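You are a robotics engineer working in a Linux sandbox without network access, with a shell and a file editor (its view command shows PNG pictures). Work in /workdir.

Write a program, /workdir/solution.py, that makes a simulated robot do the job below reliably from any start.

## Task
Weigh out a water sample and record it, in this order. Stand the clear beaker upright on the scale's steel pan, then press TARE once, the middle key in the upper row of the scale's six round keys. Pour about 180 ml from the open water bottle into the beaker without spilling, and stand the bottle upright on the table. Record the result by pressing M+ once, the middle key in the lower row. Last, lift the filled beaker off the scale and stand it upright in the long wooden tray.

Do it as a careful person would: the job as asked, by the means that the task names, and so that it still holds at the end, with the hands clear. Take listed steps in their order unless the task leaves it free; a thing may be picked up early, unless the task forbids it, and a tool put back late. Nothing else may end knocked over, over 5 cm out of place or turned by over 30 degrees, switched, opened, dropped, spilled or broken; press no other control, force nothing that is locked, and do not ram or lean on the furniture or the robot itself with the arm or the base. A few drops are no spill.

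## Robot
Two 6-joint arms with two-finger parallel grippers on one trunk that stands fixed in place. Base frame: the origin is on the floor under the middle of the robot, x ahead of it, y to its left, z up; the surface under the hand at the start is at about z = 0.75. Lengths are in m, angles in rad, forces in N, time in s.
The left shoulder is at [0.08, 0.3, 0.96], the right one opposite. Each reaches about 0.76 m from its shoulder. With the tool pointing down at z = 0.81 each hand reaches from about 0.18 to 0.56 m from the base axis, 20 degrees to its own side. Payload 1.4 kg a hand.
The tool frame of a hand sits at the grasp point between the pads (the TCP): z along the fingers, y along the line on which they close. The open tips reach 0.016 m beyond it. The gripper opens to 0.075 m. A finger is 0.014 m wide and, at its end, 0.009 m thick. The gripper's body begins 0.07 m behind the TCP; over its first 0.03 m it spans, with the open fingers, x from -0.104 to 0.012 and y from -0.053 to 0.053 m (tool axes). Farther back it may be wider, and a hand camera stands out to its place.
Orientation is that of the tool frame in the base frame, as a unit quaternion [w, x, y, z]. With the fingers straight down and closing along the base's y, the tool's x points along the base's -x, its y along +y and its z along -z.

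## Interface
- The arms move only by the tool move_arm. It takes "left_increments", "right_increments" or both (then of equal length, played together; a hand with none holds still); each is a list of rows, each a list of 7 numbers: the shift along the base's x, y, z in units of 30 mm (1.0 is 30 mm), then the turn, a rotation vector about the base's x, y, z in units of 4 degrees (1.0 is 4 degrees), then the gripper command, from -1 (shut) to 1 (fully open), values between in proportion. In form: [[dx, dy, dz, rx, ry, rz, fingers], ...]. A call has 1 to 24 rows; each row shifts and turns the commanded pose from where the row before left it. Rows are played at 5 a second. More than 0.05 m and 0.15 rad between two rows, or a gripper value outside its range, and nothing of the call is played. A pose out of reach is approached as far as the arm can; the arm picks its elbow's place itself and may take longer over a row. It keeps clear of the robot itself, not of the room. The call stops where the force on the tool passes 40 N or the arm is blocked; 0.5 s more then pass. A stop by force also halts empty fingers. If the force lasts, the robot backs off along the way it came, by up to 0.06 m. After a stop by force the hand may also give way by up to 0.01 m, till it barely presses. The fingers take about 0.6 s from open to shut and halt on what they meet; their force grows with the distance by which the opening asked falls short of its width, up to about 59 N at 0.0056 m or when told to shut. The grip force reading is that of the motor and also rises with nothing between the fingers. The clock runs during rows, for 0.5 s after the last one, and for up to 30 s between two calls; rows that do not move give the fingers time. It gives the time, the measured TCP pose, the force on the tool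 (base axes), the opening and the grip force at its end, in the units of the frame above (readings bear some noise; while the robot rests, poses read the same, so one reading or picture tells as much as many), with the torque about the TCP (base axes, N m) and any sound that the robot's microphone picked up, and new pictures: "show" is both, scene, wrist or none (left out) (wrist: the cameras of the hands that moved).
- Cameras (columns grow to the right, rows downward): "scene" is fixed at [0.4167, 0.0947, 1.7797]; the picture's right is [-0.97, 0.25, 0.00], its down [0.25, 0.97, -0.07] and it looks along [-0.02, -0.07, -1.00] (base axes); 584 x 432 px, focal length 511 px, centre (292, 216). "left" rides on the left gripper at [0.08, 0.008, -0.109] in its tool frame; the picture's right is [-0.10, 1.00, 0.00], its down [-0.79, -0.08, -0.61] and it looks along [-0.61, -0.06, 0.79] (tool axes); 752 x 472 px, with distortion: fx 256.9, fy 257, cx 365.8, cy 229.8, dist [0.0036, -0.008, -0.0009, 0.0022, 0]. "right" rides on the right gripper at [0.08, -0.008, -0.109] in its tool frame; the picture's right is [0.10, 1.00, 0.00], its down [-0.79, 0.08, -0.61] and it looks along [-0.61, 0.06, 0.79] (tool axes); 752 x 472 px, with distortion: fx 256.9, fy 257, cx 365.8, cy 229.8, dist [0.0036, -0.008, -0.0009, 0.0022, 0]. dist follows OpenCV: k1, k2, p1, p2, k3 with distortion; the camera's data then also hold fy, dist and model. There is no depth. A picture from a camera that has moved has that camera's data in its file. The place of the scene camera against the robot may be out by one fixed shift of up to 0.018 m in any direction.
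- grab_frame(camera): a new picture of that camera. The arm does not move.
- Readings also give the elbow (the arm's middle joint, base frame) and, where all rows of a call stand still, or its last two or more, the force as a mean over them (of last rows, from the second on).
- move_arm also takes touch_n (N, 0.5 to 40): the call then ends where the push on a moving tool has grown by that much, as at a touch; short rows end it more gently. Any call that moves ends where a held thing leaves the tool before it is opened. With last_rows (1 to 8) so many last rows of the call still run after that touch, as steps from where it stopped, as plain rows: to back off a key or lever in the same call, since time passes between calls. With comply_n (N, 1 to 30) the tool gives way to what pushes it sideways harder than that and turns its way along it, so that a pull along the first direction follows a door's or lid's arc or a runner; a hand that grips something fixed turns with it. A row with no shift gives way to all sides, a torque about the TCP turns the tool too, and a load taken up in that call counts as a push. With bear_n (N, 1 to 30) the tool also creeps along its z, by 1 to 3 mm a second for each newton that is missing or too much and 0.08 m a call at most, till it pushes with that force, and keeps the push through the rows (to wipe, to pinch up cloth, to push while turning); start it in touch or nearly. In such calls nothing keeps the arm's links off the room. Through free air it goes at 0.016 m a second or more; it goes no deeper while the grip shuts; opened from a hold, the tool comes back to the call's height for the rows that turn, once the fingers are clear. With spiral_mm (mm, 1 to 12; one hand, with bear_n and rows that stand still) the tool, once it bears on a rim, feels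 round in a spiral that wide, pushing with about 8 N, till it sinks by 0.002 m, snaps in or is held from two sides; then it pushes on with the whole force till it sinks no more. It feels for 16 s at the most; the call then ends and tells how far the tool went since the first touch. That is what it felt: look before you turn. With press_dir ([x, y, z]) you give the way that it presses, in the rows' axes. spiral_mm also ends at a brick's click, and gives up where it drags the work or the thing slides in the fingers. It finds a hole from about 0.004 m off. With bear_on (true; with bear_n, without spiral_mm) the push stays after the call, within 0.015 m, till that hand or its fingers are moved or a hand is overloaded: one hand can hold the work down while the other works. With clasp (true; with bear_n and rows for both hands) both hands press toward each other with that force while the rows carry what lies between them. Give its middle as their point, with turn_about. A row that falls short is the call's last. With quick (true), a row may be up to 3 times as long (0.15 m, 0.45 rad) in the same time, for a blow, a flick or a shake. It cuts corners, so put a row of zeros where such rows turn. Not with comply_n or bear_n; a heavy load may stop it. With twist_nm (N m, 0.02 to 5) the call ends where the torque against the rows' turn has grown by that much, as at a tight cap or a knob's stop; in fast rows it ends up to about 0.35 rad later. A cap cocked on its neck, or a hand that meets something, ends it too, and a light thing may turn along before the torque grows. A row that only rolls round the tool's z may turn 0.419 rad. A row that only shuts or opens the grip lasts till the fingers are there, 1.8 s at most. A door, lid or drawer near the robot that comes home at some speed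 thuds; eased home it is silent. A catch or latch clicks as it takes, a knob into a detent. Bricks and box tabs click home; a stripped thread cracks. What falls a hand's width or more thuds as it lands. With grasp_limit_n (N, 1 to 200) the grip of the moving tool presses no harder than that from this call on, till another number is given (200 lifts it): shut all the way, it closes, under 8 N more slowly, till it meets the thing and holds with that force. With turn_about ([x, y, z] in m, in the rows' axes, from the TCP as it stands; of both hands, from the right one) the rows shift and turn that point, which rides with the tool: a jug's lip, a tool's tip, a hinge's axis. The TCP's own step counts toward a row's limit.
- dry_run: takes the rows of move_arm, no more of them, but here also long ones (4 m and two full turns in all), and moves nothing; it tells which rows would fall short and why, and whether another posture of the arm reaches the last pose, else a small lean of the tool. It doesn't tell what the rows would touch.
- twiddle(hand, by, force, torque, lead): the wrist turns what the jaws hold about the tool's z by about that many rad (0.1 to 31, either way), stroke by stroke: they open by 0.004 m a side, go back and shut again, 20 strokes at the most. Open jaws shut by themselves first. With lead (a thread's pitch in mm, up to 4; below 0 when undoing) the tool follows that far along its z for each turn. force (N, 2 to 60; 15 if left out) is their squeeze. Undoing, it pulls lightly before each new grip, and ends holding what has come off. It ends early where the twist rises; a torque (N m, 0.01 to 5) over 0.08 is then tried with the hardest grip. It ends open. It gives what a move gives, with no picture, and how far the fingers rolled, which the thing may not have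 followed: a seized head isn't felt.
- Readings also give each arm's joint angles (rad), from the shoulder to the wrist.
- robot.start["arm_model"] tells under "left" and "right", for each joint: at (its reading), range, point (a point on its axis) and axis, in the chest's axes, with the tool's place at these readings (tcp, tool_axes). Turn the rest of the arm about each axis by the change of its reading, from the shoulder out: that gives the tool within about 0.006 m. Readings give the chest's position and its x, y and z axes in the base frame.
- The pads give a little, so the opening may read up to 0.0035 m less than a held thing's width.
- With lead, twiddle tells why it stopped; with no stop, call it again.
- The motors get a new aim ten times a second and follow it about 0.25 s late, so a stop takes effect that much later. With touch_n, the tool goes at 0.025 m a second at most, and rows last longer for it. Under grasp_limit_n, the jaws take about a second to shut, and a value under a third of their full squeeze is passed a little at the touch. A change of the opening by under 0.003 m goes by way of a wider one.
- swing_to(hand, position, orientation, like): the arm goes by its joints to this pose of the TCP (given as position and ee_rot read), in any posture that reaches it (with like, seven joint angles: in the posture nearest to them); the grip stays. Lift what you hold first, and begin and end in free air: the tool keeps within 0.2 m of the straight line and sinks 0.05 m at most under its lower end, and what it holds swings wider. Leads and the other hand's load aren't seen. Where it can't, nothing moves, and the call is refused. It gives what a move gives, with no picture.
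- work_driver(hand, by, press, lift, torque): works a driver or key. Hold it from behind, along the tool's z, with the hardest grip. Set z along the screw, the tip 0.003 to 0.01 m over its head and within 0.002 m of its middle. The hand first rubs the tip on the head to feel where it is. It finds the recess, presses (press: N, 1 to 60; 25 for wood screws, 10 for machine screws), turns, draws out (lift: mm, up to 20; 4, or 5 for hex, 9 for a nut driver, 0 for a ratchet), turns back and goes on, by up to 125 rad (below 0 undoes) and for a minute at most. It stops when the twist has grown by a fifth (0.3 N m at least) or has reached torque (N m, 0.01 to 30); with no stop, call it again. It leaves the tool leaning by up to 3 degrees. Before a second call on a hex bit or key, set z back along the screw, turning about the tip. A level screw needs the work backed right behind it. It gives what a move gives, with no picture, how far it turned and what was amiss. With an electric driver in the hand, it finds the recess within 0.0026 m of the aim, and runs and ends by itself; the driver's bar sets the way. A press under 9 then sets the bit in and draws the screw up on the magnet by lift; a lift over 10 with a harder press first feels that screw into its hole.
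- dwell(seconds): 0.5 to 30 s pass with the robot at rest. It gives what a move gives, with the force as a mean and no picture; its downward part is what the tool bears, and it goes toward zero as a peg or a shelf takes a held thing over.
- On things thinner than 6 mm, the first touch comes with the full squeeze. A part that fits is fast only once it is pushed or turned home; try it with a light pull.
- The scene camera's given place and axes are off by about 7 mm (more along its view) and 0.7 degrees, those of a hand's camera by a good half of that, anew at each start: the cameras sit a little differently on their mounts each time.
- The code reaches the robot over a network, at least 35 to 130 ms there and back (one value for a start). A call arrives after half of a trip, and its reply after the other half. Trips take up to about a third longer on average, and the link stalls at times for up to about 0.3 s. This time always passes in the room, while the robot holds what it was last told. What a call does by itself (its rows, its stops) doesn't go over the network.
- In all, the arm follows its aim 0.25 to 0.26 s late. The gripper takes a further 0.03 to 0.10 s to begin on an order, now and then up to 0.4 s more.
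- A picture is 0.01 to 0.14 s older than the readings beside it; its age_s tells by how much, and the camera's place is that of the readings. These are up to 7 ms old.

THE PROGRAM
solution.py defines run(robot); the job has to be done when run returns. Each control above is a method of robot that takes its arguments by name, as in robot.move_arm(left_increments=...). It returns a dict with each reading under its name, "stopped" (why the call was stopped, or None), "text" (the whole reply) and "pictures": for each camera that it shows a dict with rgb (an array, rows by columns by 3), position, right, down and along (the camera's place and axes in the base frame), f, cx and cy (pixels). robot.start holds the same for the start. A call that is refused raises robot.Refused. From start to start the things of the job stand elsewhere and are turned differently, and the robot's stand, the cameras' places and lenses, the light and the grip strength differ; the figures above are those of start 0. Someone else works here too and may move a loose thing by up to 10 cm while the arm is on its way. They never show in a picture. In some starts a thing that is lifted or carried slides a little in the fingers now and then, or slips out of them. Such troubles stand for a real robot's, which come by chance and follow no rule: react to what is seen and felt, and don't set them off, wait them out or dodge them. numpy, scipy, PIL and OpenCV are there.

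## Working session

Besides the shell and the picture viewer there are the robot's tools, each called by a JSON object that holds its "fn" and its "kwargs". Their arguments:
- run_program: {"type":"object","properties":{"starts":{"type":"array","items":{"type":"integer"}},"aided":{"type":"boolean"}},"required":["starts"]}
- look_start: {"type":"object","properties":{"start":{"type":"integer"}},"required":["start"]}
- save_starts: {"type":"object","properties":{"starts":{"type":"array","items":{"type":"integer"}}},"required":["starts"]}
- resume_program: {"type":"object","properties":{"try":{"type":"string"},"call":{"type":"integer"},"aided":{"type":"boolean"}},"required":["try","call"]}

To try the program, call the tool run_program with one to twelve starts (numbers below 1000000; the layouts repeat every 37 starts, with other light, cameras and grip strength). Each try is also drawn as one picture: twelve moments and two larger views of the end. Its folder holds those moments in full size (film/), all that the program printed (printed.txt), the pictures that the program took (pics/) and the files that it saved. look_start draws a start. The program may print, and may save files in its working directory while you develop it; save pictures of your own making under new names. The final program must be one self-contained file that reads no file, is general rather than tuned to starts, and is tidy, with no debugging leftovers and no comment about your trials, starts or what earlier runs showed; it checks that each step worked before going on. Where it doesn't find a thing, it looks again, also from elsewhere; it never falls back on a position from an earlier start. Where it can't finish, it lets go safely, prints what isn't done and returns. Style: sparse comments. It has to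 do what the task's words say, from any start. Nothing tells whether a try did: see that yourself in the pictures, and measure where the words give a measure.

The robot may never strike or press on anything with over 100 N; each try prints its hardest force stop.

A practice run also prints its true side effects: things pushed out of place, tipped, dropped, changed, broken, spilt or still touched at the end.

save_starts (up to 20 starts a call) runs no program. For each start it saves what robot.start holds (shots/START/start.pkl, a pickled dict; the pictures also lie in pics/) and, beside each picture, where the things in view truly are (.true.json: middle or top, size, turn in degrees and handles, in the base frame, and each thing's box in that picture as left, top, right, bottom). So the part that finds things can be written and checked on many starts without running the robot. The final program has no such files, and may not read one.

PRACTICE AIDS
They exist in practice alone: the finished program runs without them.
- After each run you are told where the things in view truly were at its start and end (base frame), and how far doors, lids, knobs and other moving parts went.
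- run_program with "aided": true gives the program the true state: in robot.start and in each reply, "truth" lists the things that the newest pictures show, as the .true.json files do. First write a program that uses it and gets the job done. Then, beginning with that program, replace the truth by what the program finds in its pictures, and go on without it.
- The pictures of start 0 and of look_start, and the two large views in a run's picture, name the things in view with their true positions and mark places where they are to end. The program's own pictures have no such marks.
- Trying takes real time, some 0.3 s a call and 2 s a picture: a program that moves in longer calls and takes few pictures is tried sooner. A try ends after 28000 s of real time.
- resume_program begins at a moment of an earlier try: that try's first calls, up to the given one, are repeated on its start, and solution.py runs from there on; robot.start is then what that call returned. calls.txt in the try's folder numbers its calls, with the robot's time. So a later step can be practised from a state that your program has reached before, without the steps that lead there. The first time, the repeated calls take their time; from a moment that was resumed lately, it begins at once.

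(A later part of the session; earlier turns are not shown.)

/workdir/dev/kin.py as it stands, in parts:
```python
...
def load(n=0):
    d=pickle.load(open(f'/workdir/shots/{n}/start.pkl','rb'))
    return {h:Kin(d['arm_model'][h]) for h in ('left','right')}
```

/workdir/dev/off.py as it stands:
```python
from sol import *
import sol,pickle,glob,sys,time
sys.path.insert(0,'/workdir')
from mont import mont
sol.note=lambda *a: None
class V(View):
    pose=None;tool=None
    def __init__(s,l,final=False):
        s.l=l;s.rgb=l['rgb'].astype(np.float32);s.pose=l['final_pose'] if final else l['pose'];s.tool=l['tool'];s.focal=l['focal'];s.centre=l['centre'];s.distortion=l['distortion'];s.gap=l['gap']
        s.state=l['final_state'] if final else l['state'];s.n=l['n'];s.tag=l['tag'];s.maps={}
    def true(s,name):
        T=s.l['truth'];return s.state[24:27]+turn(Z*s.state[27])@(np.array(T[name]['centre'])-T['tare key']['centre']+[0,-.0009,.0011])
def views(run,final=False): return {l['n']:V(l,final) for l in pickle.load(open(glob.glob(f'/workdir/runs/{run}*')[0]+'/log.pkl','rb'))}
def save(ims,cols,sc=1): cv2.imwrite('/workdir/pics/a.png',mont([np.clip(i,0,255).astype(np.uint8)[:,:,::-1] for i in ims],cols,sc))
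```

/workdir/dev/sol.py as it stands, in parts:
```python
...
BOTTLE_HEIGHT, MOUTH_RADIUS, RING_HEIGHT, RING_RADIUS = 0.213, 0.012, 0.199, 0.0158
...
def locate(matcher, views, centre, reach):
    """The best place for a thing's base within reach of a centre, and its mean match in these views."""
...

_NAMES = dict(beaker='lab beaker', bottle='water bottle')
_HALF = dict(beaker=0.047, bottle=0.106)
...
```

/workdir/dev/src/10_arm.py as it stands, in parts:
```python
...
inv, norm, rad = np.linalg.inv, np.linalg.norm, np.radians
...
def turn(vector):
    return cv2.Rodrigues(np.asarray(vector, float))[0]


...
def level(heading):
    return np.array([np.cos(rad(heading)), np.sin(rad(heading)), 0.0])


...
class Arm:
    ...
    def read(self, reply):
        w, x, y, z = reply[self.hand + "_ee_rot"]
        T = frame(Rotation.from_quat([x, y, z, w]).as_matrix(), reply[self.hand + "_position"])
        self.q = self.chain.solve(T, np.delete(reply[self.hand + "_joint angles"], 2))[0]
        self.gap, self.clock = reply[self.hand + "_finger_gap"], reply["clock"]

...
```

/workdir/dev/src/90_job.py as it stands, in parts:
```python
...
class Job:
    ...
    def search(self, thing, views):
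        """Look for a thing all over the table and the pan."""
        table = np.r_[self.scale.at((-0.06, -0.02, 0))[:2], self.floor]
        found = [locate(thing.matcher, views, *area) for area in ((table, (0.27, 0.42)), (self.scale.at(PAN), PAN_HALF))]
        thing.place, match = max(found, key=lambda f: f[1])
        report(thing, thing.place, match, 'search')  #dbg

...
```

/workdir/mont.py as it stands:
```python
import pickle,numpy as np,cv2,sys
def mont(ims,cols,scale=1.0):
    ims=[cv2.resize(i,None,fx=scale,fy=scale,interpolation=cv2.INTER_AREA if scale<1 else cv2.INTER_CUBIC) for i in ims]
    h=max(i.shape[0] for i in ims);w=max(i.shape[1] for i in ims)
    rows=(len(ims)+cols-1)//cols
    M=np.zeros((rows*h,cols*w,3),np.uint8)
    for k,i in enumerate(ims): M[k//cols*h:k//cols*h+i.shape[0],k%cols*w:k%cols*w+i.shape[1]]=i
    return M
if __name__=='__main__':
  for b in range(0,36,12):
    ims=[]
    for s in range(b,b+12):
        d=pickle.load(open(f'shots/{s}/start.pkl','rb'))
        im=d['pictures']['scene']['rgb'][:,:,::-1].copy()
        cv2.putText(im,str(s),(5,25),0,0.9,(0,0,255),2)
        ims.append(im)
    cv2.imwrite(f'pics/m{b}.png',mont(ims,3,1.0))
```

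```bash
cd /workdir; sed -n '/beaker stage 0/,/beaker lift/p' runs/014_start3/out.txt | head -30 | cut -c1-140; python - <<'EOF'
import pickle,numpy as np
L=pickle.load(open('runs/014_start3/log.pkl','rb'))
for l in L:
    if 54<l['n']<70: print(l['n'],'wooden weight tray' in l['fresh'],l['truth']['wooden weight tray']['centre'],'camera',l['pose'][:3,3].round(3))
EOF
sed -n '/== untilt/,/poured/p' runs/014_start35/out.txt | cut -c1-130 | head -8;  grep -A8 "tilt 88.2 grams 174" runs/014_start35/out.txt | cut -c1-130
```

```text
[53 111s] == beaker stage 0
[54 114s]    r 11 at [593 -95 969] err [-1.8 -1.2  0.3] [-0.  -0.2 -0.2] gap 0.0747 F [-9.0, -4.0, -3.2]
[55 114s] FOUND beaker wide [718. -48. 747.] match 0.77 error [-0.1 -2.7 -4.6]
[55 114s] == beaker stage 1
[56 117s]    r 6 at [648 -75 885] err [-0.3 -0.4 -1.2] [ 0.  -0.  -0.3] gap 0.0747 F [-5.9, -3.0, 1.0]
[57 117s] FOUND beaker wide [718. -51. 750.] match 0.72 error [ 0.4 -5.7 -1.1]
[57 117s] == beaker stage 2
[58 122s]    r 10 at [654 -76 836] err [ 0.6 -1.  -1. ] [ 0.1  0.4 -0.5] gap 0.0747 F [0.1, 0.8, 1.8]
[59 122s] FOUND beaker near [715. -53. 752.] match 0.52 error [-2.6 -8.2  0.4]
[59 122s] == beaker stage 3
[60 124s]    r 4 at [670 -71 832] err [1.2 0.1 1.6] [ 0.5 -0.3 -0.5] gap 0.0747 F [-4.9, -0.3, 0.9]
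[61 124s] FOUND beaker near [718. -52. 752.] match 0.51 error [-0.1 -7.2  0.4]
[61 124s] == beaker in
[62 126s]    r 5 at [685 -66 830] err [ 0.3 -1.   3.9] [ 0.3 -0.2 -0.6] gap 0.0747 F [-4.8, -1.4, 2.9]
[63 127s]    r 2 at [686 -65 829] err [ 2.4 -0.6  5.7] [ 0.5 -0.6 -0.4] gap 0.0747 F [-2.0, -0.7, 2.0]
[64 128s]    r 2 at [685 -65 828] err [ 3.2 -0.4  7.4] [ 0.7 -1.2 -0.4] gap 0.0747 F [-4.0, -2.0, 2.3]
[65 130s]    r 7 at [719 -52 827] err [ 1.7 -0.7  6.4] [ 0.4 -0.5 -0.3] gap 0.0747 F [-10.3, -3.2, 4.4]
[67 132s]    r 5 at [720 -51 828] err [2.2 0.1 7.4] [ 0.5 -0.5 -0.1] gap 0.0701 F [-4.7, -1.5, 3.5]
[68 132s] HELD beaker [719. -45. 752.] tilt 0 slide in tool [-1.5  5.1  3.3] fresh
[68 132s] == beaker lift
[259 362s] == beaker stage 0
[260 366s]    r 13 at [ 465  100 1073] err [0.6 0.9 2.1] [ 0.2 -0.2 -0.4] gap 0.0751 F [-4.2, -5.3, -3.5]
[261 366s] FOUND beaker wide [553. 189. 858.] match 0.53 error [-3.2 -2.3  3.3]
[261 366s] == beaker stage 1
[262 371s]    r 5 at [ 498  135 1000] err [-1.6 -0.9  1.3] [ 0.  -0.2 -0.3] gap 0.0751 F [-10.1, -10.4, -4.8]
[263 371s] FOUND beaker wide [554. 190. 856.] match 0.55 error [-1.7 -1.3  1.3]
[263 371s] == beaker stage 2
[264 377s]    r 7 at [504 141 942] err [-0.1  0.9 -1.1] [0.1 0.  0. ] gap 0.0751 F [0.5, 0.6, 1.8]
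[265 377s] FOUND beaker near [557. 191. 856.] match 0.45 error [ 0.8 -0.3  0.8]
[265 377s] == beaker stage 3
55 True [0.54, -0.16, 0.758] camera [ 0.477 -0.149  1.014]
57 True [0.54, -0.16, 0.758] camera [ 0.526 -0.131  0.908]
59 True [0.54, -0.16, 0.758] camera [ 0.538 -0.129  0.789]
61 True [0.54, -0.16, 0.758] camera [ 0.555 -0.123  0.783]
66 True [0.547, -0.145, 0.758] camera [ 0.603 -0.105  0.781]
68 True [0.548, -0.145, 0.758] camera [ 0.605 -0.105  0.782]
[178 230s] == untilt
[179 231s]    l 2 at [530 271 968] err [ 0.8 -1.2 -0.2] [-0.3 -0.3  0.3] gap 0.0606 F [6.8, -4.5, -2.9]
[180 231s] display '0174' 0.05 0.84 55.0
[182 233s] display '0173' 0.05 0.88 53.0
[182 233s] poured 173
[210 251s] == untilt
[211 255s]    l 2 at [530 272 966] err [ 0.5  0.1 -1.1] [-0.1 -0.3 -0. ] gap 0.0606 F [-1.7, -0.5, -2.7]
[212 255s] display '0188' 0.23 0.31 49.0
[206 245s] POUR 244.9 tilt 88.2 grams 174 flow 0.0 86 [-3.5  8.9  3.9] {}
[207 248s]    l 1 at [531 273 987] err [ 1.8  0.3 -0.5] [-0.4 -0.2  0.1] gap 0.0606 F [-7.8, 3.3, -3.0]
[208 248s] display '0177' 0.01 0.88 54.0
[208 248s] POUR 247.9 tilt 88.4 grams 177 flow 1.0 87 [-4.2  7.8  4.6] {}
[209 251s]    l 1 at [531 272 987] err [ 1.3 -0.5 -0.6] [-0.6 -0.2  0.1] gap 0.0606 F [-2.4, 2.6, -3.7]
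[210 251s] display '0184' 0.15 0.88 50.0
[210 251s] POUR 250.7 tilt 88.6 grams 184 flow 2.5 87 [-3.8  8.6  4.2] {}
[210 251s] == untilt
[211 255s]    l 2 at [530 272 966] err [ 0.5  0.1 -1.1] [-0.1 -0.3 -0. ] gap 0.0606 F [-1.7, -0.5, -2.7]
```

```bash
cd /workdir/dev; cat > t53.py <<'EOF'
from off import *
np.set_printoptions(precision=1,suppress=True,linewidth=200)
ims=[]
for r in sorted(glob.glob('/workdir/runs/01[34]*/log.pkl')):
    name=r.split('/')[-2];Vs=views(name+'/..'.replace('/..','') if 0 else name) if 0 else {l['n']:V(l) for l in pickle.load(open(r,'rb'))}
    P=[v for v in Vs.values() if v.tag=='pour']
    if not P: continue
    v=P[-1];b=v.l['truth']['water bottle'];R=turn(level(15)*rad(b['tilt']))@turn(Z*rad(15))
    lip=v.true('water bottle')+R@[0,-MOUTH_RADIUS,.1065];bk=v.true('lab beaker')-.047*Z
    d=turn(-Z*rad(15))@(lip-bk-.095*Z)
    lv=[v for v in Vs.values() if v.tag=='tilt' and v.l['hand']=='left'][0]
    p,m=locate(beaker_match,[lv],bk,(.016,.016))
    rv=[v for v in Vs.values() if v.tag=='tilt' and v.l['hand']=='right'][0]
    p2,m2=locate(beaker_match,[rv],bk,(.016,.016))
    print(name,'lip',d*1000,'(wanted 0 12 30) left sees',turn(-Z*rad(15))@(p-bk)*1000,round(m,2),'right sees',turn(-Z*rad(15))@(p2-bk)*1000,round(m2,2))
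    if len(ims)<2: ims+=[lv.rgb[::-1,::-1],v.rgb[::-1,::-1]]
save(ims,2)
EOF
python t53.py
```

```text
013_start0 lip [ 0.6 22.  35.7] (wanted 0 12 30) left sees [ 1.4 -8.2 -8.5] 0.38 right sees [ 1.1  5.9 -0.5] 0.46
013_start33 lip [ 4.2 25.8 36.7] (wanted 0 12 30) left sees [ 2.9 -8.5 -9.5] 0.39 right sees [ 4.   5.1 -2. ] 0.42
014_start1 lip [-2.7 15.6 33.7] (wanted 0 12 30) left sees [  0.3 -10.4  -9. ] 0.34 right sees [-1.2 -0.7 -1.5] 0.42
014_start15 lip [ 3.6 26.1 33.6] (wanted 0 12 30) left sees [  3.3 -10.7  -6.5] 0.38 right sees [ 4.3  8.2 -3. ] 0.44
014_start3 lip [ 0.7 20.2 35.7] (wanted 0 12 30) left sees [ -1.   -9.6 -10.5] 0.36 right sees [ 1.6  4.2 -3. ] 0.46
014_start35 lip [-1.2 19.7 37.6] (wanted 0 12 30) left sees [-4.2 -4.1 -6.5] 0.34 right sees [-1.6 -0.1  0. ] 0.44
014_start4 lip [ 5.5 19.5 37.7] (wanted 0 12 30) left sees [-1.8 -1.1 -6. ] 0.38 right sees [ 4.1  5.6 -4. ] 0.48
014_start9 lip [-1.1 21.  34.7] (wanted 0 12 30) left sees [  0.9 -14.2 -11.5] 0.38 right sees [-0.1  3.6 -1.5] 0.46
```

View /workdir/pics/a.png

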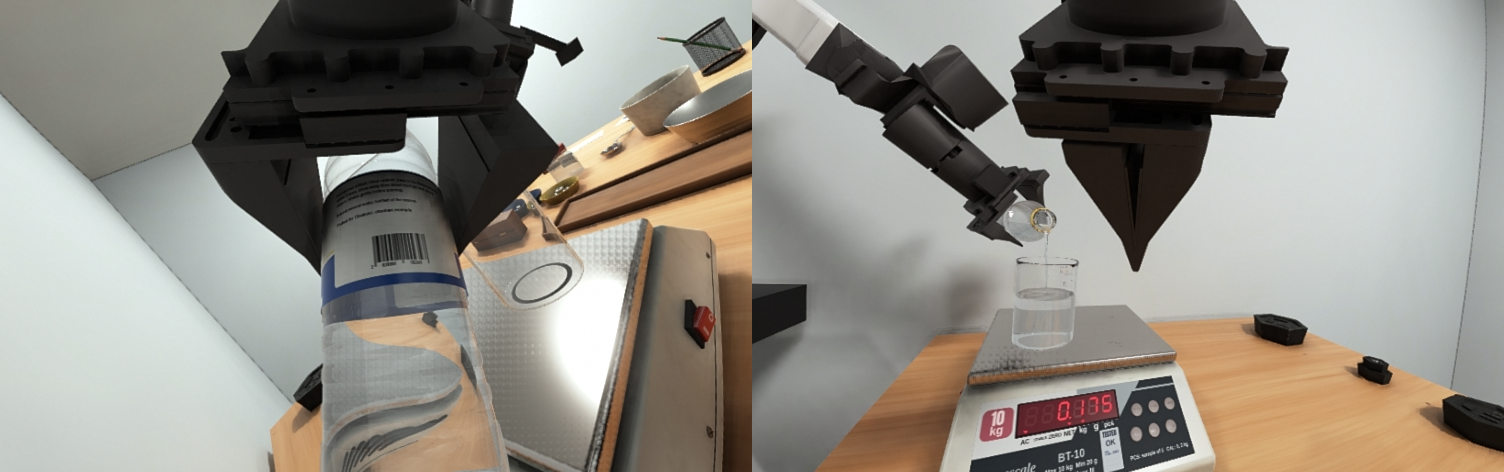

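```bash
cd /workdir/dev; cat > dist.py <<'EOF'
import sys,glob,re,numpy as np
for d in sorted(glob.glob(f'/workdir/runs/{sys.argv[1]}*')):
    t=open(d+'/out.txt').read().splitlines();o=[];last={};prev=None
    for l in t:
        m=re.search(r'\[(\d+) .*HELD (\w+) \[(.*?)\] tilt (\S+) slide in tool \[(.*?)\]',l)
        if m:
            s=np.array(m[5].split(),float)
            if prev is not None and prev[0]==m[2] and (np.abs(s-prev[1]).max()>5.5 or 3<float(m[4])<40 or 50<float(m[4])): o.append(f'{m[1]} {m[2]} slide {prev[1]}->{s} tilt {m[4]}')
            prev=(m[2],s);last.pop(m[2],0)
        m=re.search(r'\[(\d+) .*FOUND (\w+) (\w+) \[(.*?)\] match (\S+)(?: error \[(.*?)\])?',l)
        if m:
            p=np.array(m[4].split(),float)
            if m[2] in last and np.abs(p-last[m[2]]).max()>14: o.append(f'{m[1]} {m[2]} moved {p-last[m[2]]}')
            if m[6] and np.abs(np.array(m[6].split(),float)).max()>10: o.append(f'{m[1]} {m[2]} {m[3]} error {m[6]} match {m[5]}')
            if float(m[5])<.4 and m[3]!='search': o.append(f'{m[1]} {m[2]} low {m[5]}')
            last[m[2]]=p
    print(d.split('/')[-1],' | '.join(o))
EOF
python dist.py 01[34]; grep -h " panel " ../runs/014*/out.txt | awk '{h[$4" "int($6*20)/20]++} END{for(k in h) print k,h[k]}' | sort | tr '\n' ';'; grep -c -E "poor panel|no panel" ../runs/01[34]*/out.txt
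```

```text
013_start0 
013_start33 
014_start1 250 beaker near error -11.5  -2.2   1.6 match 0.6
014_start15 248 beaker low 0.37
014_start2 
014_start3 
014_start35 289 beaker near error -10.5  -1.5   3.9 match 0.57
014_start4 246 beaker slide [ 2.3  3.3 -0.1]->[9.3 3.1 1.8] tilt 3
014_start7 42 bottle slide [ 6.4 -1.7  3.3]->[ 5.2 -0.7 -4.6] tilt 1 | 76 beaker slide [1.2 3.6 4.6]->[4.8 0.6 3.6] tilt 4 | 81 beaker slide [5.5 1.5 2.7]->[4.9 0.8 0.5] tilt 4 | 208 bottle slide [ 5.1 -1.9 -1.4]->[11.5 -1.8  3.7] tilt 1
014_start9 228 beaker low 0.39
left 0.4 1;left 0.45 5;left 0.5 2;left 0.55 7;left 0.6 2;left 0.65 3;panel 0 7;panel 0.15 1;panel 0.2 5;panel 0.25 4;panel 0.3 11;panel 0.35 7;panel 0.4 1;right 0.4 9;right 0.45 15;right 0.5 28;right 0.55 27;right 0.6 13;right 0.65 4;right 0.7 1;../runs/013_start0/out.txt:2
../runs/013_start33/out.txt:0
../runs/014_start1/out.txt:5
../runs/014_start15/out.txt:11
../runs/014_start2/out.txt:5
../runs/014_start3/out.txt:5
../runs/014_start35/out.txt:5
../runs/014_start4/out.txt:0
../runs/014_start7/out.txt:3
../runs/014_start9/out.txt:2
```

```bash
cd /workdir/dev; wc -l src/*; cat src/10_arm.py
```

```text
  258 src/10_arm.py
   93 src/20_view.py
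  201 src/30_panel.py
   31 src/40_display.py
  157 src/50_things.py
  456 src/90_job.py
 1196 total
"""Weighs out a water sample on the bench scale and stands it in the wooden tray.

The right hand moves the beaker, presses the keys and reads the display; the left hand pours.
Both arms are calibrated on the scale's printed panel, and all things are found with the hand cameras.
"""
import cv2
import numpy as np
from scipy.spatial.transform import Rotation

X, Y, Z = np.eye(3)
TABLE = 0.75
BODY_FRONT, BODY_TOP = 0.205, 0.88
inv, norm, rad = np.linalg.inv, np.linalg.norm, np.radians


class Failed(Exception):
    """A step that could not be finished."""


class Setback(Failed):
    """A mishap after which the step can be begun again."""


def turn(vector):
    return cv2.Rodrigues(np.asarray(vector, float))[0]


def turn_vector(R):
    return Rotation.from_matrix(R).as_rotvec()


def frame(R, p):
    T = np.eye(4)
    T[:3, :3], T[:3, 3] = R, p
    return T


def shifted(T, by):
    return frame(T[:3, :3], T[:3, 3] + by)


def apply(T, points):
    return np.asarray(points) @ T[:3, :3].T + T[:3, 3]


def apart(A, B):
    """Shift and turn that lead from frame A to frame B."""
    return np.r_[B[:3, 3] - A[:3, 3], turn_vector(B[:3, :3] @ A[:3, :3].T)]


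def level(heading):
    return np.array([np.cos(rad(heading)), np.sin(rad(heading)), 0.0])


def bearing(vector):
    return np.degrees(np.arctan2(vector[1], vector[0]))


def aim(p, heading, lift, roll=0.0):
    """Tool frame at p; a lift of 0 degrees points the fingers down, 90 along the heading."""
    return frame(turn(Z * rad(heading)) @ turn(-Y * rad(lift)) @ np.diag([-1.0, 1, -1]) @ turn(Z * rad(roll)), p)


def eased(rows):
    s = np.arange(1, rows + 1) / rows
    return s * s * (3 - 2 * s)


class Chain:
    """Kinematics of one arm."""

    def __init__(self, model, chest):
        used = [i for i, axis in enumerate(model["axis"]) if any(axis)]
        self.home = np.array(model["at"])[used]
        self.low, self.high = np.array(model["range"])[used].T
        self.points = np.array(model["point"])[used] + chest
        self.axes = np.array(model["axis"])[used]
        self.axes /= norm(self.axes, axis=1)[:, None]
        self.tool = frame(Rotation.from_matrix(np.array(model["tool_axes"]).T).as_matrix(), np.add(model["tcp"], chest))
        upper, fore = np.diff(self.points[1:4], axis=0)
        straight = self.home[2] - np.arccos(upper @ fore / norm(upper) / norm(fore))
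        self.low[2] = straight + 0.12

    def walk(self, q):
        R, p, points, axes = np.eye(3), np.zeros(3), [], []
        for point, axis, angle in zip(self.points, self.axes, q - self.home):
            points.append(R @ point + p)
            axes.append(R @ axis)
            R = R @ turn(axis * angle)
            p = points[-1] - R @ point
        return frame(R, p) @ self.tool, np.array(points), np.array(axes)

    def pose(self, q):
        return self.walk(q)[0]

    def jacobian(self, q, point=(0, 0, 0)):
        T, points, axes = self.walk(q)
        return np.r_[np.cross(axes, apply(T, point) - points).T, axes.T]

    def solve(self, target, q, offset=0.0):
        """Joint angles near q for a tool frame, and how far they miss it."""
        weight = np.array([1, 1, 1, 0.2, 0.2, 0.2])
        for _ in range(30):
            T, points, axes = self.walk(q + offset)
            error = apart(T, target) * weight
            if norm(error) < 3e-5:
                break
            J = np.r_[np.cross(axes, T[:3, 3] - points).T, axes.T] * weight[:, None]
            pull = J.T @ error
            J[:, ((q <= self.low) & (pull < 0)) | ((q >= self.high) & (pull > 0))] = 0
            step = J.T @ np.linalg.solve(J @ J.T + 1e-5 * np.eye(6), error)
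            q = np.clip(q + step * min(1, 0.4 / (np.abs(step).max() + 1e-9)), self.low, self.high)
            if np.abs(step).max() < 1e-5:
                break
        return q, norm(error)


class Arm:
    """Moves one arm in true coordinates, making up for its soft joints, their friction and the load."""

    STIFFNESS = np.array([80, 80, 80, 10, 10, 10.0])
    FRICTION = rad([0.2, 0.6, 0.45, 0.3, 0.35, 0.25])

    def __init__(self, robot, hand):
        self.robot, self.hand = robot, hand
        self.chain = Chain(robot.start["arm_model"][hand], robot.start["chest position"])
        self.shoulder = self.chain.points[0]
        self.q = self.chain.home
        self.read(robot.start)
        self.goal, self.command = self.q.copy(), self.q.copy()
        self.offset, self.way = np.zeros((2, 6))
        self.force, self.point = np.zeros((2, 3))
        self.grip = 1.0
        self.given_mount = inv(self.chain.pose(self.q)) @ camera_frame(robot.start["pictures"][hand])
        self.mount = self.given_mount
        self.tips, self.backdrop = None, []
        self.held, self.clicks = None, 0

    def read(self, reply):
        w, x, y, z = reply[self.hand + "_ee_rot"]
        T = frame(Rotation.from_quat([x, y, z, w]).as_matrix(), reply[self.hand + "_position"])
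        self.q = self.chain.solve(T, np.delete(reply[self.hand + "_joint angles"], 2))[0]
        self.gap, self.clock = reply[self.hand + "_finger_gap"], reply["clock"]

    @property
    def pose(self):
        return self.chain.pose(self.q + self.offset)

    @property
    def planned(self):
        return self.chain.pose(self.goal + self.offset)

    def room(self, target):
        """The least angle that a joint has left at this pose, sparing the elbow most; below 0 out of reach."""
        q, miss = self.chain.solve(target, self.chain.home, self.offset)
        eye = apply(self.chain.pose(q), self.given_mount[:3, 3])
        miss = max(miss, min(BODY_FRONT - eye[0], BODY_TOP - eye[2]))
        left = np.minimum(q - self.chain.low, self.chain.high - q) * [1, 1, 0.3, 1, 1, 1]
        return left.min() if miss < 5e-4 else -10 * miss

    def pick(self, plans, margin=0.12):
        """The first plan, a list of tool frames, that leaves the joints this much room, else the roomiest."""
        tried = []
        for plan in plans:
            tried.append((min(self.room(T) for T in plan), plan))
            if tried[-1][0] >= margin:
                return plan
        room, plan = max(tried, key=lambda t: t[0])
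        note('little room', round(room, 2))  #dbg
        if room < -0.05:
            raise Failed(f"the place is out of the {self.hand} arm's reach")
        return plan

    def sag(self, force):
        return self.chain.jacobian(self.goal, self.point)[:3].T @ force / self.STIFFNESS

    def follow(self, goals, force=None, rest=1, **options):
        """Play joint goals, one a row, while the force that the tool exerts goes over to a new value."""
        force = self.force if force is None else np.asarray(force, float)
        commands = []
        for s, goal in zip(eased(len(goals)), goals):
            self.way = np.clip(self.way + (goal - self.goal) / rad(0.15), -1, 1)
            self.goal = goal
            command = goal + self.sag(self.force + s * (force - self.force)) + self.way * self.FRICTION
            command = np.clip(command, self.chain.low + 0.005, self.chain.high - 0.005)
            last = commands[-1] if commands else self.command
            step = apart(self.chain.pose(last), self.chain.pose(command))
            parts = 1 + int(max(norm(step[:3]) / 0.045, norm(step[3:]) / 0.135))
            commands += list(np.linspace(last, command, parts + 1)[1:])
        self.force = force
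        commands += commands[-1:] * rest
        for first in range(0, len(commands), 24):
            self.play(commands[first:first + 24], options)

    def play(self, commands, options):
        poses = [self.chain.pose(q) for q in [self.command] + commands]
        units = np.repeat([0.03, rad(4)], 3)
        rows = [(apart(A, B) / units).tolist() + [self.grip] for A, B in zip(poses, poses[1:])]
        reply = self.robot.move_arm(**{self.hand + "_increments": rows}, **options)
        self.read(reply)
        self.command = commands[-1]
        self.clicks += sum(line.count("click") for line in reply["text"].splitlines() if "heard" in line)
        trace(self, reply, len(rows))  #dbg
        if reply["stopped"]:
            self.goal, self.command, self.way = self.q - self.sag(self.force), self.q.copy(), np.zeros(6)
            raise Setback(f"the {self.hand} arm was stopped ({reply['stopped']})")
        if "out of reach" in reply["text"] and norm(apart(self.planned, self.pose)[:3]) > 0.015:
            self.goal, self.way = self.q.copy(), np.zeros(6)
            self.command = self.q + self.sag(self.force)
            raise Setback(f"the {self.hand} arm fell short")

    def trace(self, targets, **options):
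        """Go through these tool frames, one a row."""
        goals = [self.goal]
        for target in targets:
            goals.append(self.chain.solve(target, goals[-1], self.offset)[0])
        self.follow(goals[1:], **options)

    def move(self, target, speed=0.1, **options):
        """Go on a straight line."""
        start = self.planned
        step = apart(start, target)
        rows = 2 + int(5 * max(norm(step[:3]), 0.2 * norm(step[3:])) / speed)
        self.trace([frame(turn(s * step[3:]) @ start[:3, :3], start[:3, 3] + s * step[:3]) for s in eased(rows)], **options)

    def travel(self, target):
        self.move(target, 0.16)

    def shift(self, by, speed, **options):
        self.move(shifted(self.planned, by), speed, **options)

    def point_at(self, place, point, along, within, rounds=2):
        """Use the wrist, the finest part of the arm, to bring a point of the tool onto a line through a place."""
        across = np.eye(3) - np.outer(along, along)
        for _ in range(rounds):
            error = across @ (place - apply(self.pose, point))
            if norm(error) < within:
                break
            J = across @ self.chain.jacobian(self.q + self.offset, point)[:3] * [0, 0, 0, 1, 1, 0]
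            step = J.T @ np.linalg.solve(J @ J.T + 3e-3 * np.eye(3), error)
            self.follow([self.goal + np.clip(step, -0.06, 0.06)])

    def relax(self):
        """Stop pushing and stay where the arm has got to."""
        self.goal, self.way = self.q.copy(), np.zeros(6)
        self.follow([self.goal] * 3, force=np.zeros(3))

    def fingers(self, grip, squeeze=200):
        self.grip = grip
        self.follow([self.goal], rest=4, grasp_limit_n=squeeze)

    def look(self):
        view = View(self, self.robot.grab_frame(camera=self.hand)["pictures"][self.hand])
        if self.gap > 0.073:
            self.backdrop = self.backdrop[-4:] + [view.rgb[..., 1]]
        return view
```

```bash
cd /workdir/dev; cat src/20_view.py src/30_panel.py
```

```text
def camera_frame(picture):
    axes = np.array([picture["right"], picture["down"], picture["along"]]).T
    return frame(Rotation.from_matrix(axes).as_matrix(), picture["position"])


def blur(image, sigma):
    return cv2.GaussianBlur(image, (0, 0), sigma, borderType=cv2.BORDER_REPLICATE)


def sample(image, pixels):
    flat = np.nan_to_num(pixels).astype(np.float32).reshape(-1, pixels.shape[-2], 2)
    values = cv2.remap(image, flat, None, cv2.INTER_LINEAR, borderMode=cv2.BORDER_REPLICATE)
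    return values.reshape(pixels.shape[:-1] + image.shape[2:])


def outline(corners, spacing):
    """Evenly spaced points along a run of straight edges."""
    corners = np.asarray(corners, float)
    return np.concatenate([np.linspace(a, b, max(1, round(norm(b - a) / spacing)), endpoint=False)
                           for a, b in zip(corners, corners[1:])] + [corners[-1:]])


class View:
    """A picture of a hand camera; its place follows the arm's calibration."""

    def __init__(self, arm, picture):
        self.arm = arm
        self.rgb = picture["rgb"].astype(np.float32)
        self.q = arm.chain.solve(camera_frame(picture) @ inv(arm.given_mount), arm.q)[0]
        self.gap = arm.gap
        self.focal = np.array([picture["f"], picture.get("fy", picture["f"])])
        self.centre = np.array([picture["cx"], picture["cy"]])
        self.distortion = np.array(picture.get("dist", np.zeros(5)), float)
        keep(self)  #dbg

    @property
    def tool(self):
        return self.arm.chain.pose(self.q + self.arm.offset)

    @property
    def pose(self):
        return self.tool @ self.arm.mount

    def project(self, points, pose=None):
        local = apply(inv(self.pose if pose is None else pose), points)
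        depth = np.maximum(local[..., 2], 1e-3)
        x, y = np.clip(local[..., 0] / depth, -2, 2), np.clip(local[..., 1] / depth, -2, 2)
        k1, k2, p1, p2, k3 = self.distortion
        r = np.minimum(x * x + y * y, 4)
        gain = 1 + r * (k1 + r * (k2 + r * k3))
        bent = [x * gain + 2 * p1 * x * y + p2 * (r + 2 * x * x), y * gain + p1 * (r + 2 * y * y) + 2 * p2 * x * y]
        return np.stack(bent, -1) * self.focal + self.centre

    def ray(self, pixel):
        K = np.array([[self.focal[0], 0, self.centre[0]], [0, self.focal[1], self.centre[1]], [0, 0, 1]])
        x, y = cv2.undistortPoints(np.array([[pixel]], float), K, self.distortion)[0, 0]
        return self.pose[:3, :3] @ [x, y, 1] / norm([x, y, 1])

    def at_height(self, pixel, z):
        eye, ray = self.pose[:3, 3], self.ray(pixel)
        return eye + ray * (z - eye[2]) / ray[2]

    def inside(self, pixels):
        rows, columns = self.rgb.shape[:2]
        return np.all((pixels > 1) & (pixels < [columns - 2, rows - 2]), axis=-1)


FINGER = np.array([[-0.018, 0.0375, 0.002], [-0.006, 0.0375, 0.016], [0.006, 0.0375, 0.016],
                   [0.006, 0.0405, 0.016], [0.006, 0.0445, -0.009], [0.006, 0.050, -0.024]])
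OPEN_TIPS = np.array([[0.006, -0.039, 0.016], [0.006, 0.039, 0.016]])


def find_fingertips(view):
    """Pixels of the open fingertips: they stay dark and in place while the room moves behind them."""
    image = blur(np.sqrt(np.max(view.arm.backdrop, axis=0)), 0.7)
    slope = np.dstack(np.gradient(image)[::-1])
    tips = []
    for side, tip in zip((-1, 1), view.project(OPEN_TIPS, view.arm.given_mount)):
        edge = outline(view.project(FINGER * [1, side, 1], view.arm.given_mount), 1.5)
        outward = np.gradient(edge, axis=0)[:, ::-1] * [side, -side]
        outward /= norm(outward, axis=1)[:, None]
        best = np.zeros(2)
        for reach, step in ((24, 1), (1.5, 0.125)):
            span = np.arange(-reach, reach + step, step)
            shifts = best + np.dstack(np.meshgrid(span, span)).reshape(-1, 2)
            scores = (sample(slope, edge + shifts[:, None]) * outward).sum(-1).mean(-1)
            best = shifts[scores.argmax()]
        if scores.max() < 0.25:
            return None
        tips.append(tip + best)
    return np.array(tips)


# The scale's panel, in mm from the TARE key: u to the right, v up the slope.
SLOPE = rad(38.6)
PANEL_UNIT = np.array([0.001005, 0.00099, 0.001])
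PANEL_BOUNDS = (-162, 36, -50, 30)
PANEL_MIDDLE = np.array([-63, -10, 0]) * PANEL_UNIT
PANEL_HEIGHT, KEY_HEIGHT = TABLE + 0.07, 0.0028
KEYS = np.array([(-17.9, 0), (0, 0), (17.9, 0), (-22.95, -19.1), (-5.05, -19.1), (12.85, -19.1)])
TARE, MEMORY_PLUS = KEYS[1], KEYS[4]


def on_panel(uv):
    uv = np.asarray(uv, float)
    return np.concatenate([uv, 0 * uv[..., :1]], -1) * PANEL_UNIT


def panel_frame(place, yaw):
    return frame(turn(Z * yaw) @ turn(X * SLOPE), place)


def draw_panel():
    fine = 8
    u0, u1, v0, v1 = PANEL_BOUNDS
    image = np.full(((v1 - v0) * fine, (u1 - u0) * fine, 3), (200, 204, 192), np.uint8)

    def pixels(uv):
        return np.round(((np.array(uv, float) - [u0, v1]) * [fine, -fine] - 0.5) * 16).astype(np.int32)

    def shape(corners, colour):
        cv2.fillPoly(image, [pixels(corners)], colour, cv2.LINE_8, 4)

    def box(left, right, bottom, top, colour):
        shape([(left, bottom), (right, bottom), (right, top), (left, top)], colour)

    box(-74.2, 29.2, -12.8, 26.2, (160, 172, 170))
    shape([(-154.6, -43.8), (29.2, -43.8), (29.2, 16.4), (-19.4, 16.4), (-36.5, -3.5), (-74.8, -3.5),
           (-81.2, -12.8), (-154.6, -12.8)], (42, 47, 50))
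    shape([(-15.2, 18.7), (29.2, 18.7), (29.2, 26.2), (-8.8, 26.2)], (42, 47, 50))
    box(-125.7, -36.1, -4.2, 21.4, (40, 22, 26))
    box(-124, -37.8, -2.5, 19.7, (102, 44, 50))
    box(-91, -42, 3, 17, (160, 62, 72))
    shape([(-151.8, 1), (-148.6, -2.2), (-131.4, -2.2), (-128.2, 1), (-128.2, 17.1), (-131.4, 20.3),
           (-148.6, 20.3), (-151.8, 17.1)], (165, 85, 95))
    box(-145, -135, 1, 18.5, (195, 160, 165))
    box(-56.6, -39.4, -40.7, -10.8, (192, 203, 207))
    box(-54.5, -41.5, -16.5, -12.5, (105, 115, 122))
    box(-121, -79, -9.5, -6, (150, 154, 150))
    for lettering in [(-147, -109, -28.5, -23.5), (-92, -70, -26.5, -21), (-102, -61, -33, -29.5),
                      (-98, -64, -38.5, -35), (-32, 25, -37.3, -34.3), (-74, -42, -9.5, -5.5)]:
        box(*lettering, (95, 101, 101))
    for key in KEYS:
        cv2.circle(image, tuple(pixels(key).tolist()), int(5.4 * fine * 16), (150, 136, 133), -1, cv2.LINE_8, 4)
    return cv2.resize(image, None, fx=1 / fine, fy=1 / fine, interpolation=cv2.INTER_AREA).astype(np.float32)


PANEL = draw_panel()


def panel_grid(step, margin=(0, 0)):
    u0, u1, v0, v1 = PANEL_BOUNDS
    u = np.arange(u0 - margin[0] + step / 2, u1 + margin[0], step)
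    v = np.arange(v1 + margin[1] - step / 2, v0 - margin[1], -step)
    uv = np.dstack(np.meshgrid(u, v))
    to_key = norm(uv[:, :, None] - KEYS, axis=-1).min(-1)
    return on_panel(uv) + np.clip(8.5 - to_key, 0, 1)[..., None] * KEY_HEIGHT * Z


def guess_panels(view):
    """Panel frames that would explain the reddest spots of the picture as the display."""
    red, green, blue = np.moveaxis(view.rgb, -1, 0)
    redness = blur(np.maximum(red - green - 2 * np.maximum(green - blue, 0), 0), 4)
    for _ in range(3):
        pixel = cv2.minMaxLoc(redness)[3]
        cv2.circle(redness, pixel, 30, 0, -1)
        if view.ray(pixel)[2] < -0.2:
            for yaw in rad([0, 20, -20]):
                T = panel_frame(view.at_height(pixel, PANEL_HEIGHT + 0.006), yaw)
                yield shifted(T, -T[:3, :3] @ on_panel((-75, 10)))


def search_panel(view, guess, margin, turns):
    """Slide the drawn panel over the picture; gives the match and the panel's frame."""
    def pattern(image):
        image = np.dstack([image[..., 1], image[..., 0] - image[..., 1]])
        return blur(image, 1) - blur(image, 8)

    template = pattern(cv2.resize(PANEL, None, fx=0.5, fy=0.5, interpolation=cv2.INTER_AREA))
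    found = []
    for angle in turns:
        R = turn(Z * rad(angle))
        T = guess @ frame(R, PANEL_MIDDLE - R @ PANEL_MIDDLE)
        seen = pattern(sample(view.rgb, view.project(apply(T, panel_grid(2, margin)))))
        _, match, _, (x, y) = cv2.minMaxLoc(cv2.matchTemplate(seen, template, cv2.TM_CCOEFF_NORMED))
        found.append((match, shifted(T, T[:3, :3] @ on_panel((2 * x - margin[0], margin[1] - 2 * y)))))
    return max(found, key=lambda f: f[0])


def align_panel(view, guess, widths=(4, 2, 1, 1)):
    """Fit the panel's whole pose to the picture; gives it with the share of edges that agree and its information."""
    grid, eye = panel_grid(1), view.pose
    green = np.ascontiguousarray(view.rgb[..., 1])
    prior = np.diag(np.repeat([0.03, 0.08], 3) ** -2.0)
    T = guess
    for width in widths:
        wanted = blur(PANEL[..., 1], width)
        down, right = np.gradient(wanted)
        trust = np.ones_like(wanted)
        for _ in range(8):
            pixels = view.project(apply(T, grid), eye)
            visible = view.inside(pixels).astype(np.float32)
            seen = blur(sample(green, pixels), width)
            weight = visible * trust + 1e-4
            total = blur(weight, 14)
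            seen_mean, wanted_mean = blur(weight * seen, 14) / total, blur(weight * wanted, 14) / total
            gain = np.sqrt((blur(weight * (wanted - wanted_mean) ** 2, 14) / total + 50)
                           / (blur(weight * (seen - seen_mean) ** 2, 14) / total + 50))
            error = (seen - seen_mean) * gain + wanted_mean - wanted
            trust = 1 / (1 + blur(error * error, 2) / 400) ** 2
            rays = grid - apply(inv(T), eye[:3, 3])
            slope = np.dstack([right, -down, (down * rays[..., 1] - right * rays[..., 0]) / rays[..., 2]]) * 1000
            J = np.dstack([slope, np.cross(grid - PANEL_MIDDLE, slope)]).reshape(-1, 6)
            weighted = J.T * (visible * trust).ravel() / (16000 * width)
            information = weighted @ J
            step = -np.linalg.solve(information + prior, weighted @ error.ravel() + prior @ panel_change(guess, T))
            R = turn(step[3:])
            T = T @ frame(R, PANEL_MIDDLE + step[:3] - R @ PANEL_MIDDLE)
            if np.abs(step * np.repeat([1, 0.1], 3)).max() < 3e-5 * width:
                break
    edges = right * right + down * down
    return T, float((visible * trust * edges).sum() / edges.sum()), information


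def panel_change(A, B):
    """Shift of the panel's middle and turn from frame A to frame B, in the panel's axes."""
    D = inv(A) @ B
    return np.r_[apply(D, PANEL_MIDDLE) - PANEL_MIDDLE, turn_vector(D[:3, :3])]


class Scale:
    """The scale's place, fitted together with the arms' joint offsets and camera mounts to all sights of its panel."""

    SPREAD = np.r_[rad([1.0, 1.0, 1.0, 2.5, 2.5, 2.5]), [0.003] * 3, rad([0.4] * 3)]

    def __init__(self, arms):
        self.arms, self.sights, self.panel = arms, [], None
        self.state = np.zeros(28)

    def at(self, offset):
        """A place given from the TARE key in the scale's level axes."""
        return self.state[24:27] + turn(Z * self.state[27]) @ offset

    @property
    def heading(self):
        return np.degrees(self.state[27])

    def see(self, view):
        """Look for the panel in a picture and learn from it; gives the panel's frame there, or None."""
        known = sum(sight[0].arm is view.arm for sight in self.sights)
        margin, turns = ((20, 16), (0,)) if known > 2 else ((70, 50), (-6, 0, 6))
        guesses = [] if self.panel is None else [self.panel]
        guesses += [] if known > 2 else guess_panels(view)
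        match, T = max((search_panel(view, guess, margin, turns) for guess in guesses), key=lambda f: f[0], default=(0, None))
        if match < 0.4:
            note('no panel', round(match, 2))  #dbg
            return None
        T, agreement, information = align_panel(view, T)
        if agreement < 0.4:
            note('poor panel', round(match, 2), round(agreement, 2))  #dbg
            return None
        if self.panel is None:
            self.state[24:] = *T[:3, 3], rad(bearing(T[:3, 0]))
        else:  #dbg
            note('panel', view.arm.hand, round(match, 2), round(agreement, 2), 'off', panel_change(self.panel, T) * np.repeat([1000, 57.3], 3))  #dbg
        noise = 4 * inv(information + np.eye(6)) + np.diag(np.repeat([0.0012, rad(0.25)], 3) ** 2)
        self.sights.append((view, inv(view.pose) @ T, inv(np.linalg.cholesky(noise))))
        self.fit()
        return view.pose @ self.sights[-1][1]

    def adopt(self, state):
        self.panel = panel_frame(state[24:27], state[27])
        for arm, part in zip(self.arms, state[:24].reshape(2, 12)):
            arm.offset, arm.mount = part[:6], arm.given_mount @ frame(turn(part[9:]), part[6:9])

    def errors(self, state):
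        self.adopt(state)
        rows = [white @ panel_change(self.panel, view.pose @ local) for view, local, white in self.sights]
        rows += [(arm.tips[0].project(OPEN_TIPS, arm.mount) - arm.tips[1]).ravel() / 0.6 for arm in self.arms if arm.tips]
        return rows + [np.r_[state[:24] / np.tile(self.SPREAD, 2), (state[26] - PANEL_HEIGHT) / 0.003]]

    def fit(self):
        for _ in range(6):
            rows = self.errors(self.state)
            weight = np.concatenate([np.full(len(row), (1 + row @ row / 16) ** -0.35) for row in rows[:-1]] + [np.ones(25)])
            error = np.concatenate(rows)
            J = np.array([np.concatenate(self.errors(self.state + d)) - error for d in 1e-5 * np.eye(28)]).T / 1e-5
            step = np.linalg.lstsq(J * weight[:, None], -error * weight, rcond=None)[0]
            self.state = self.state + step
            if np.abs(step).max() < 1e-3:
                break
        self.adopt(self.state)
```

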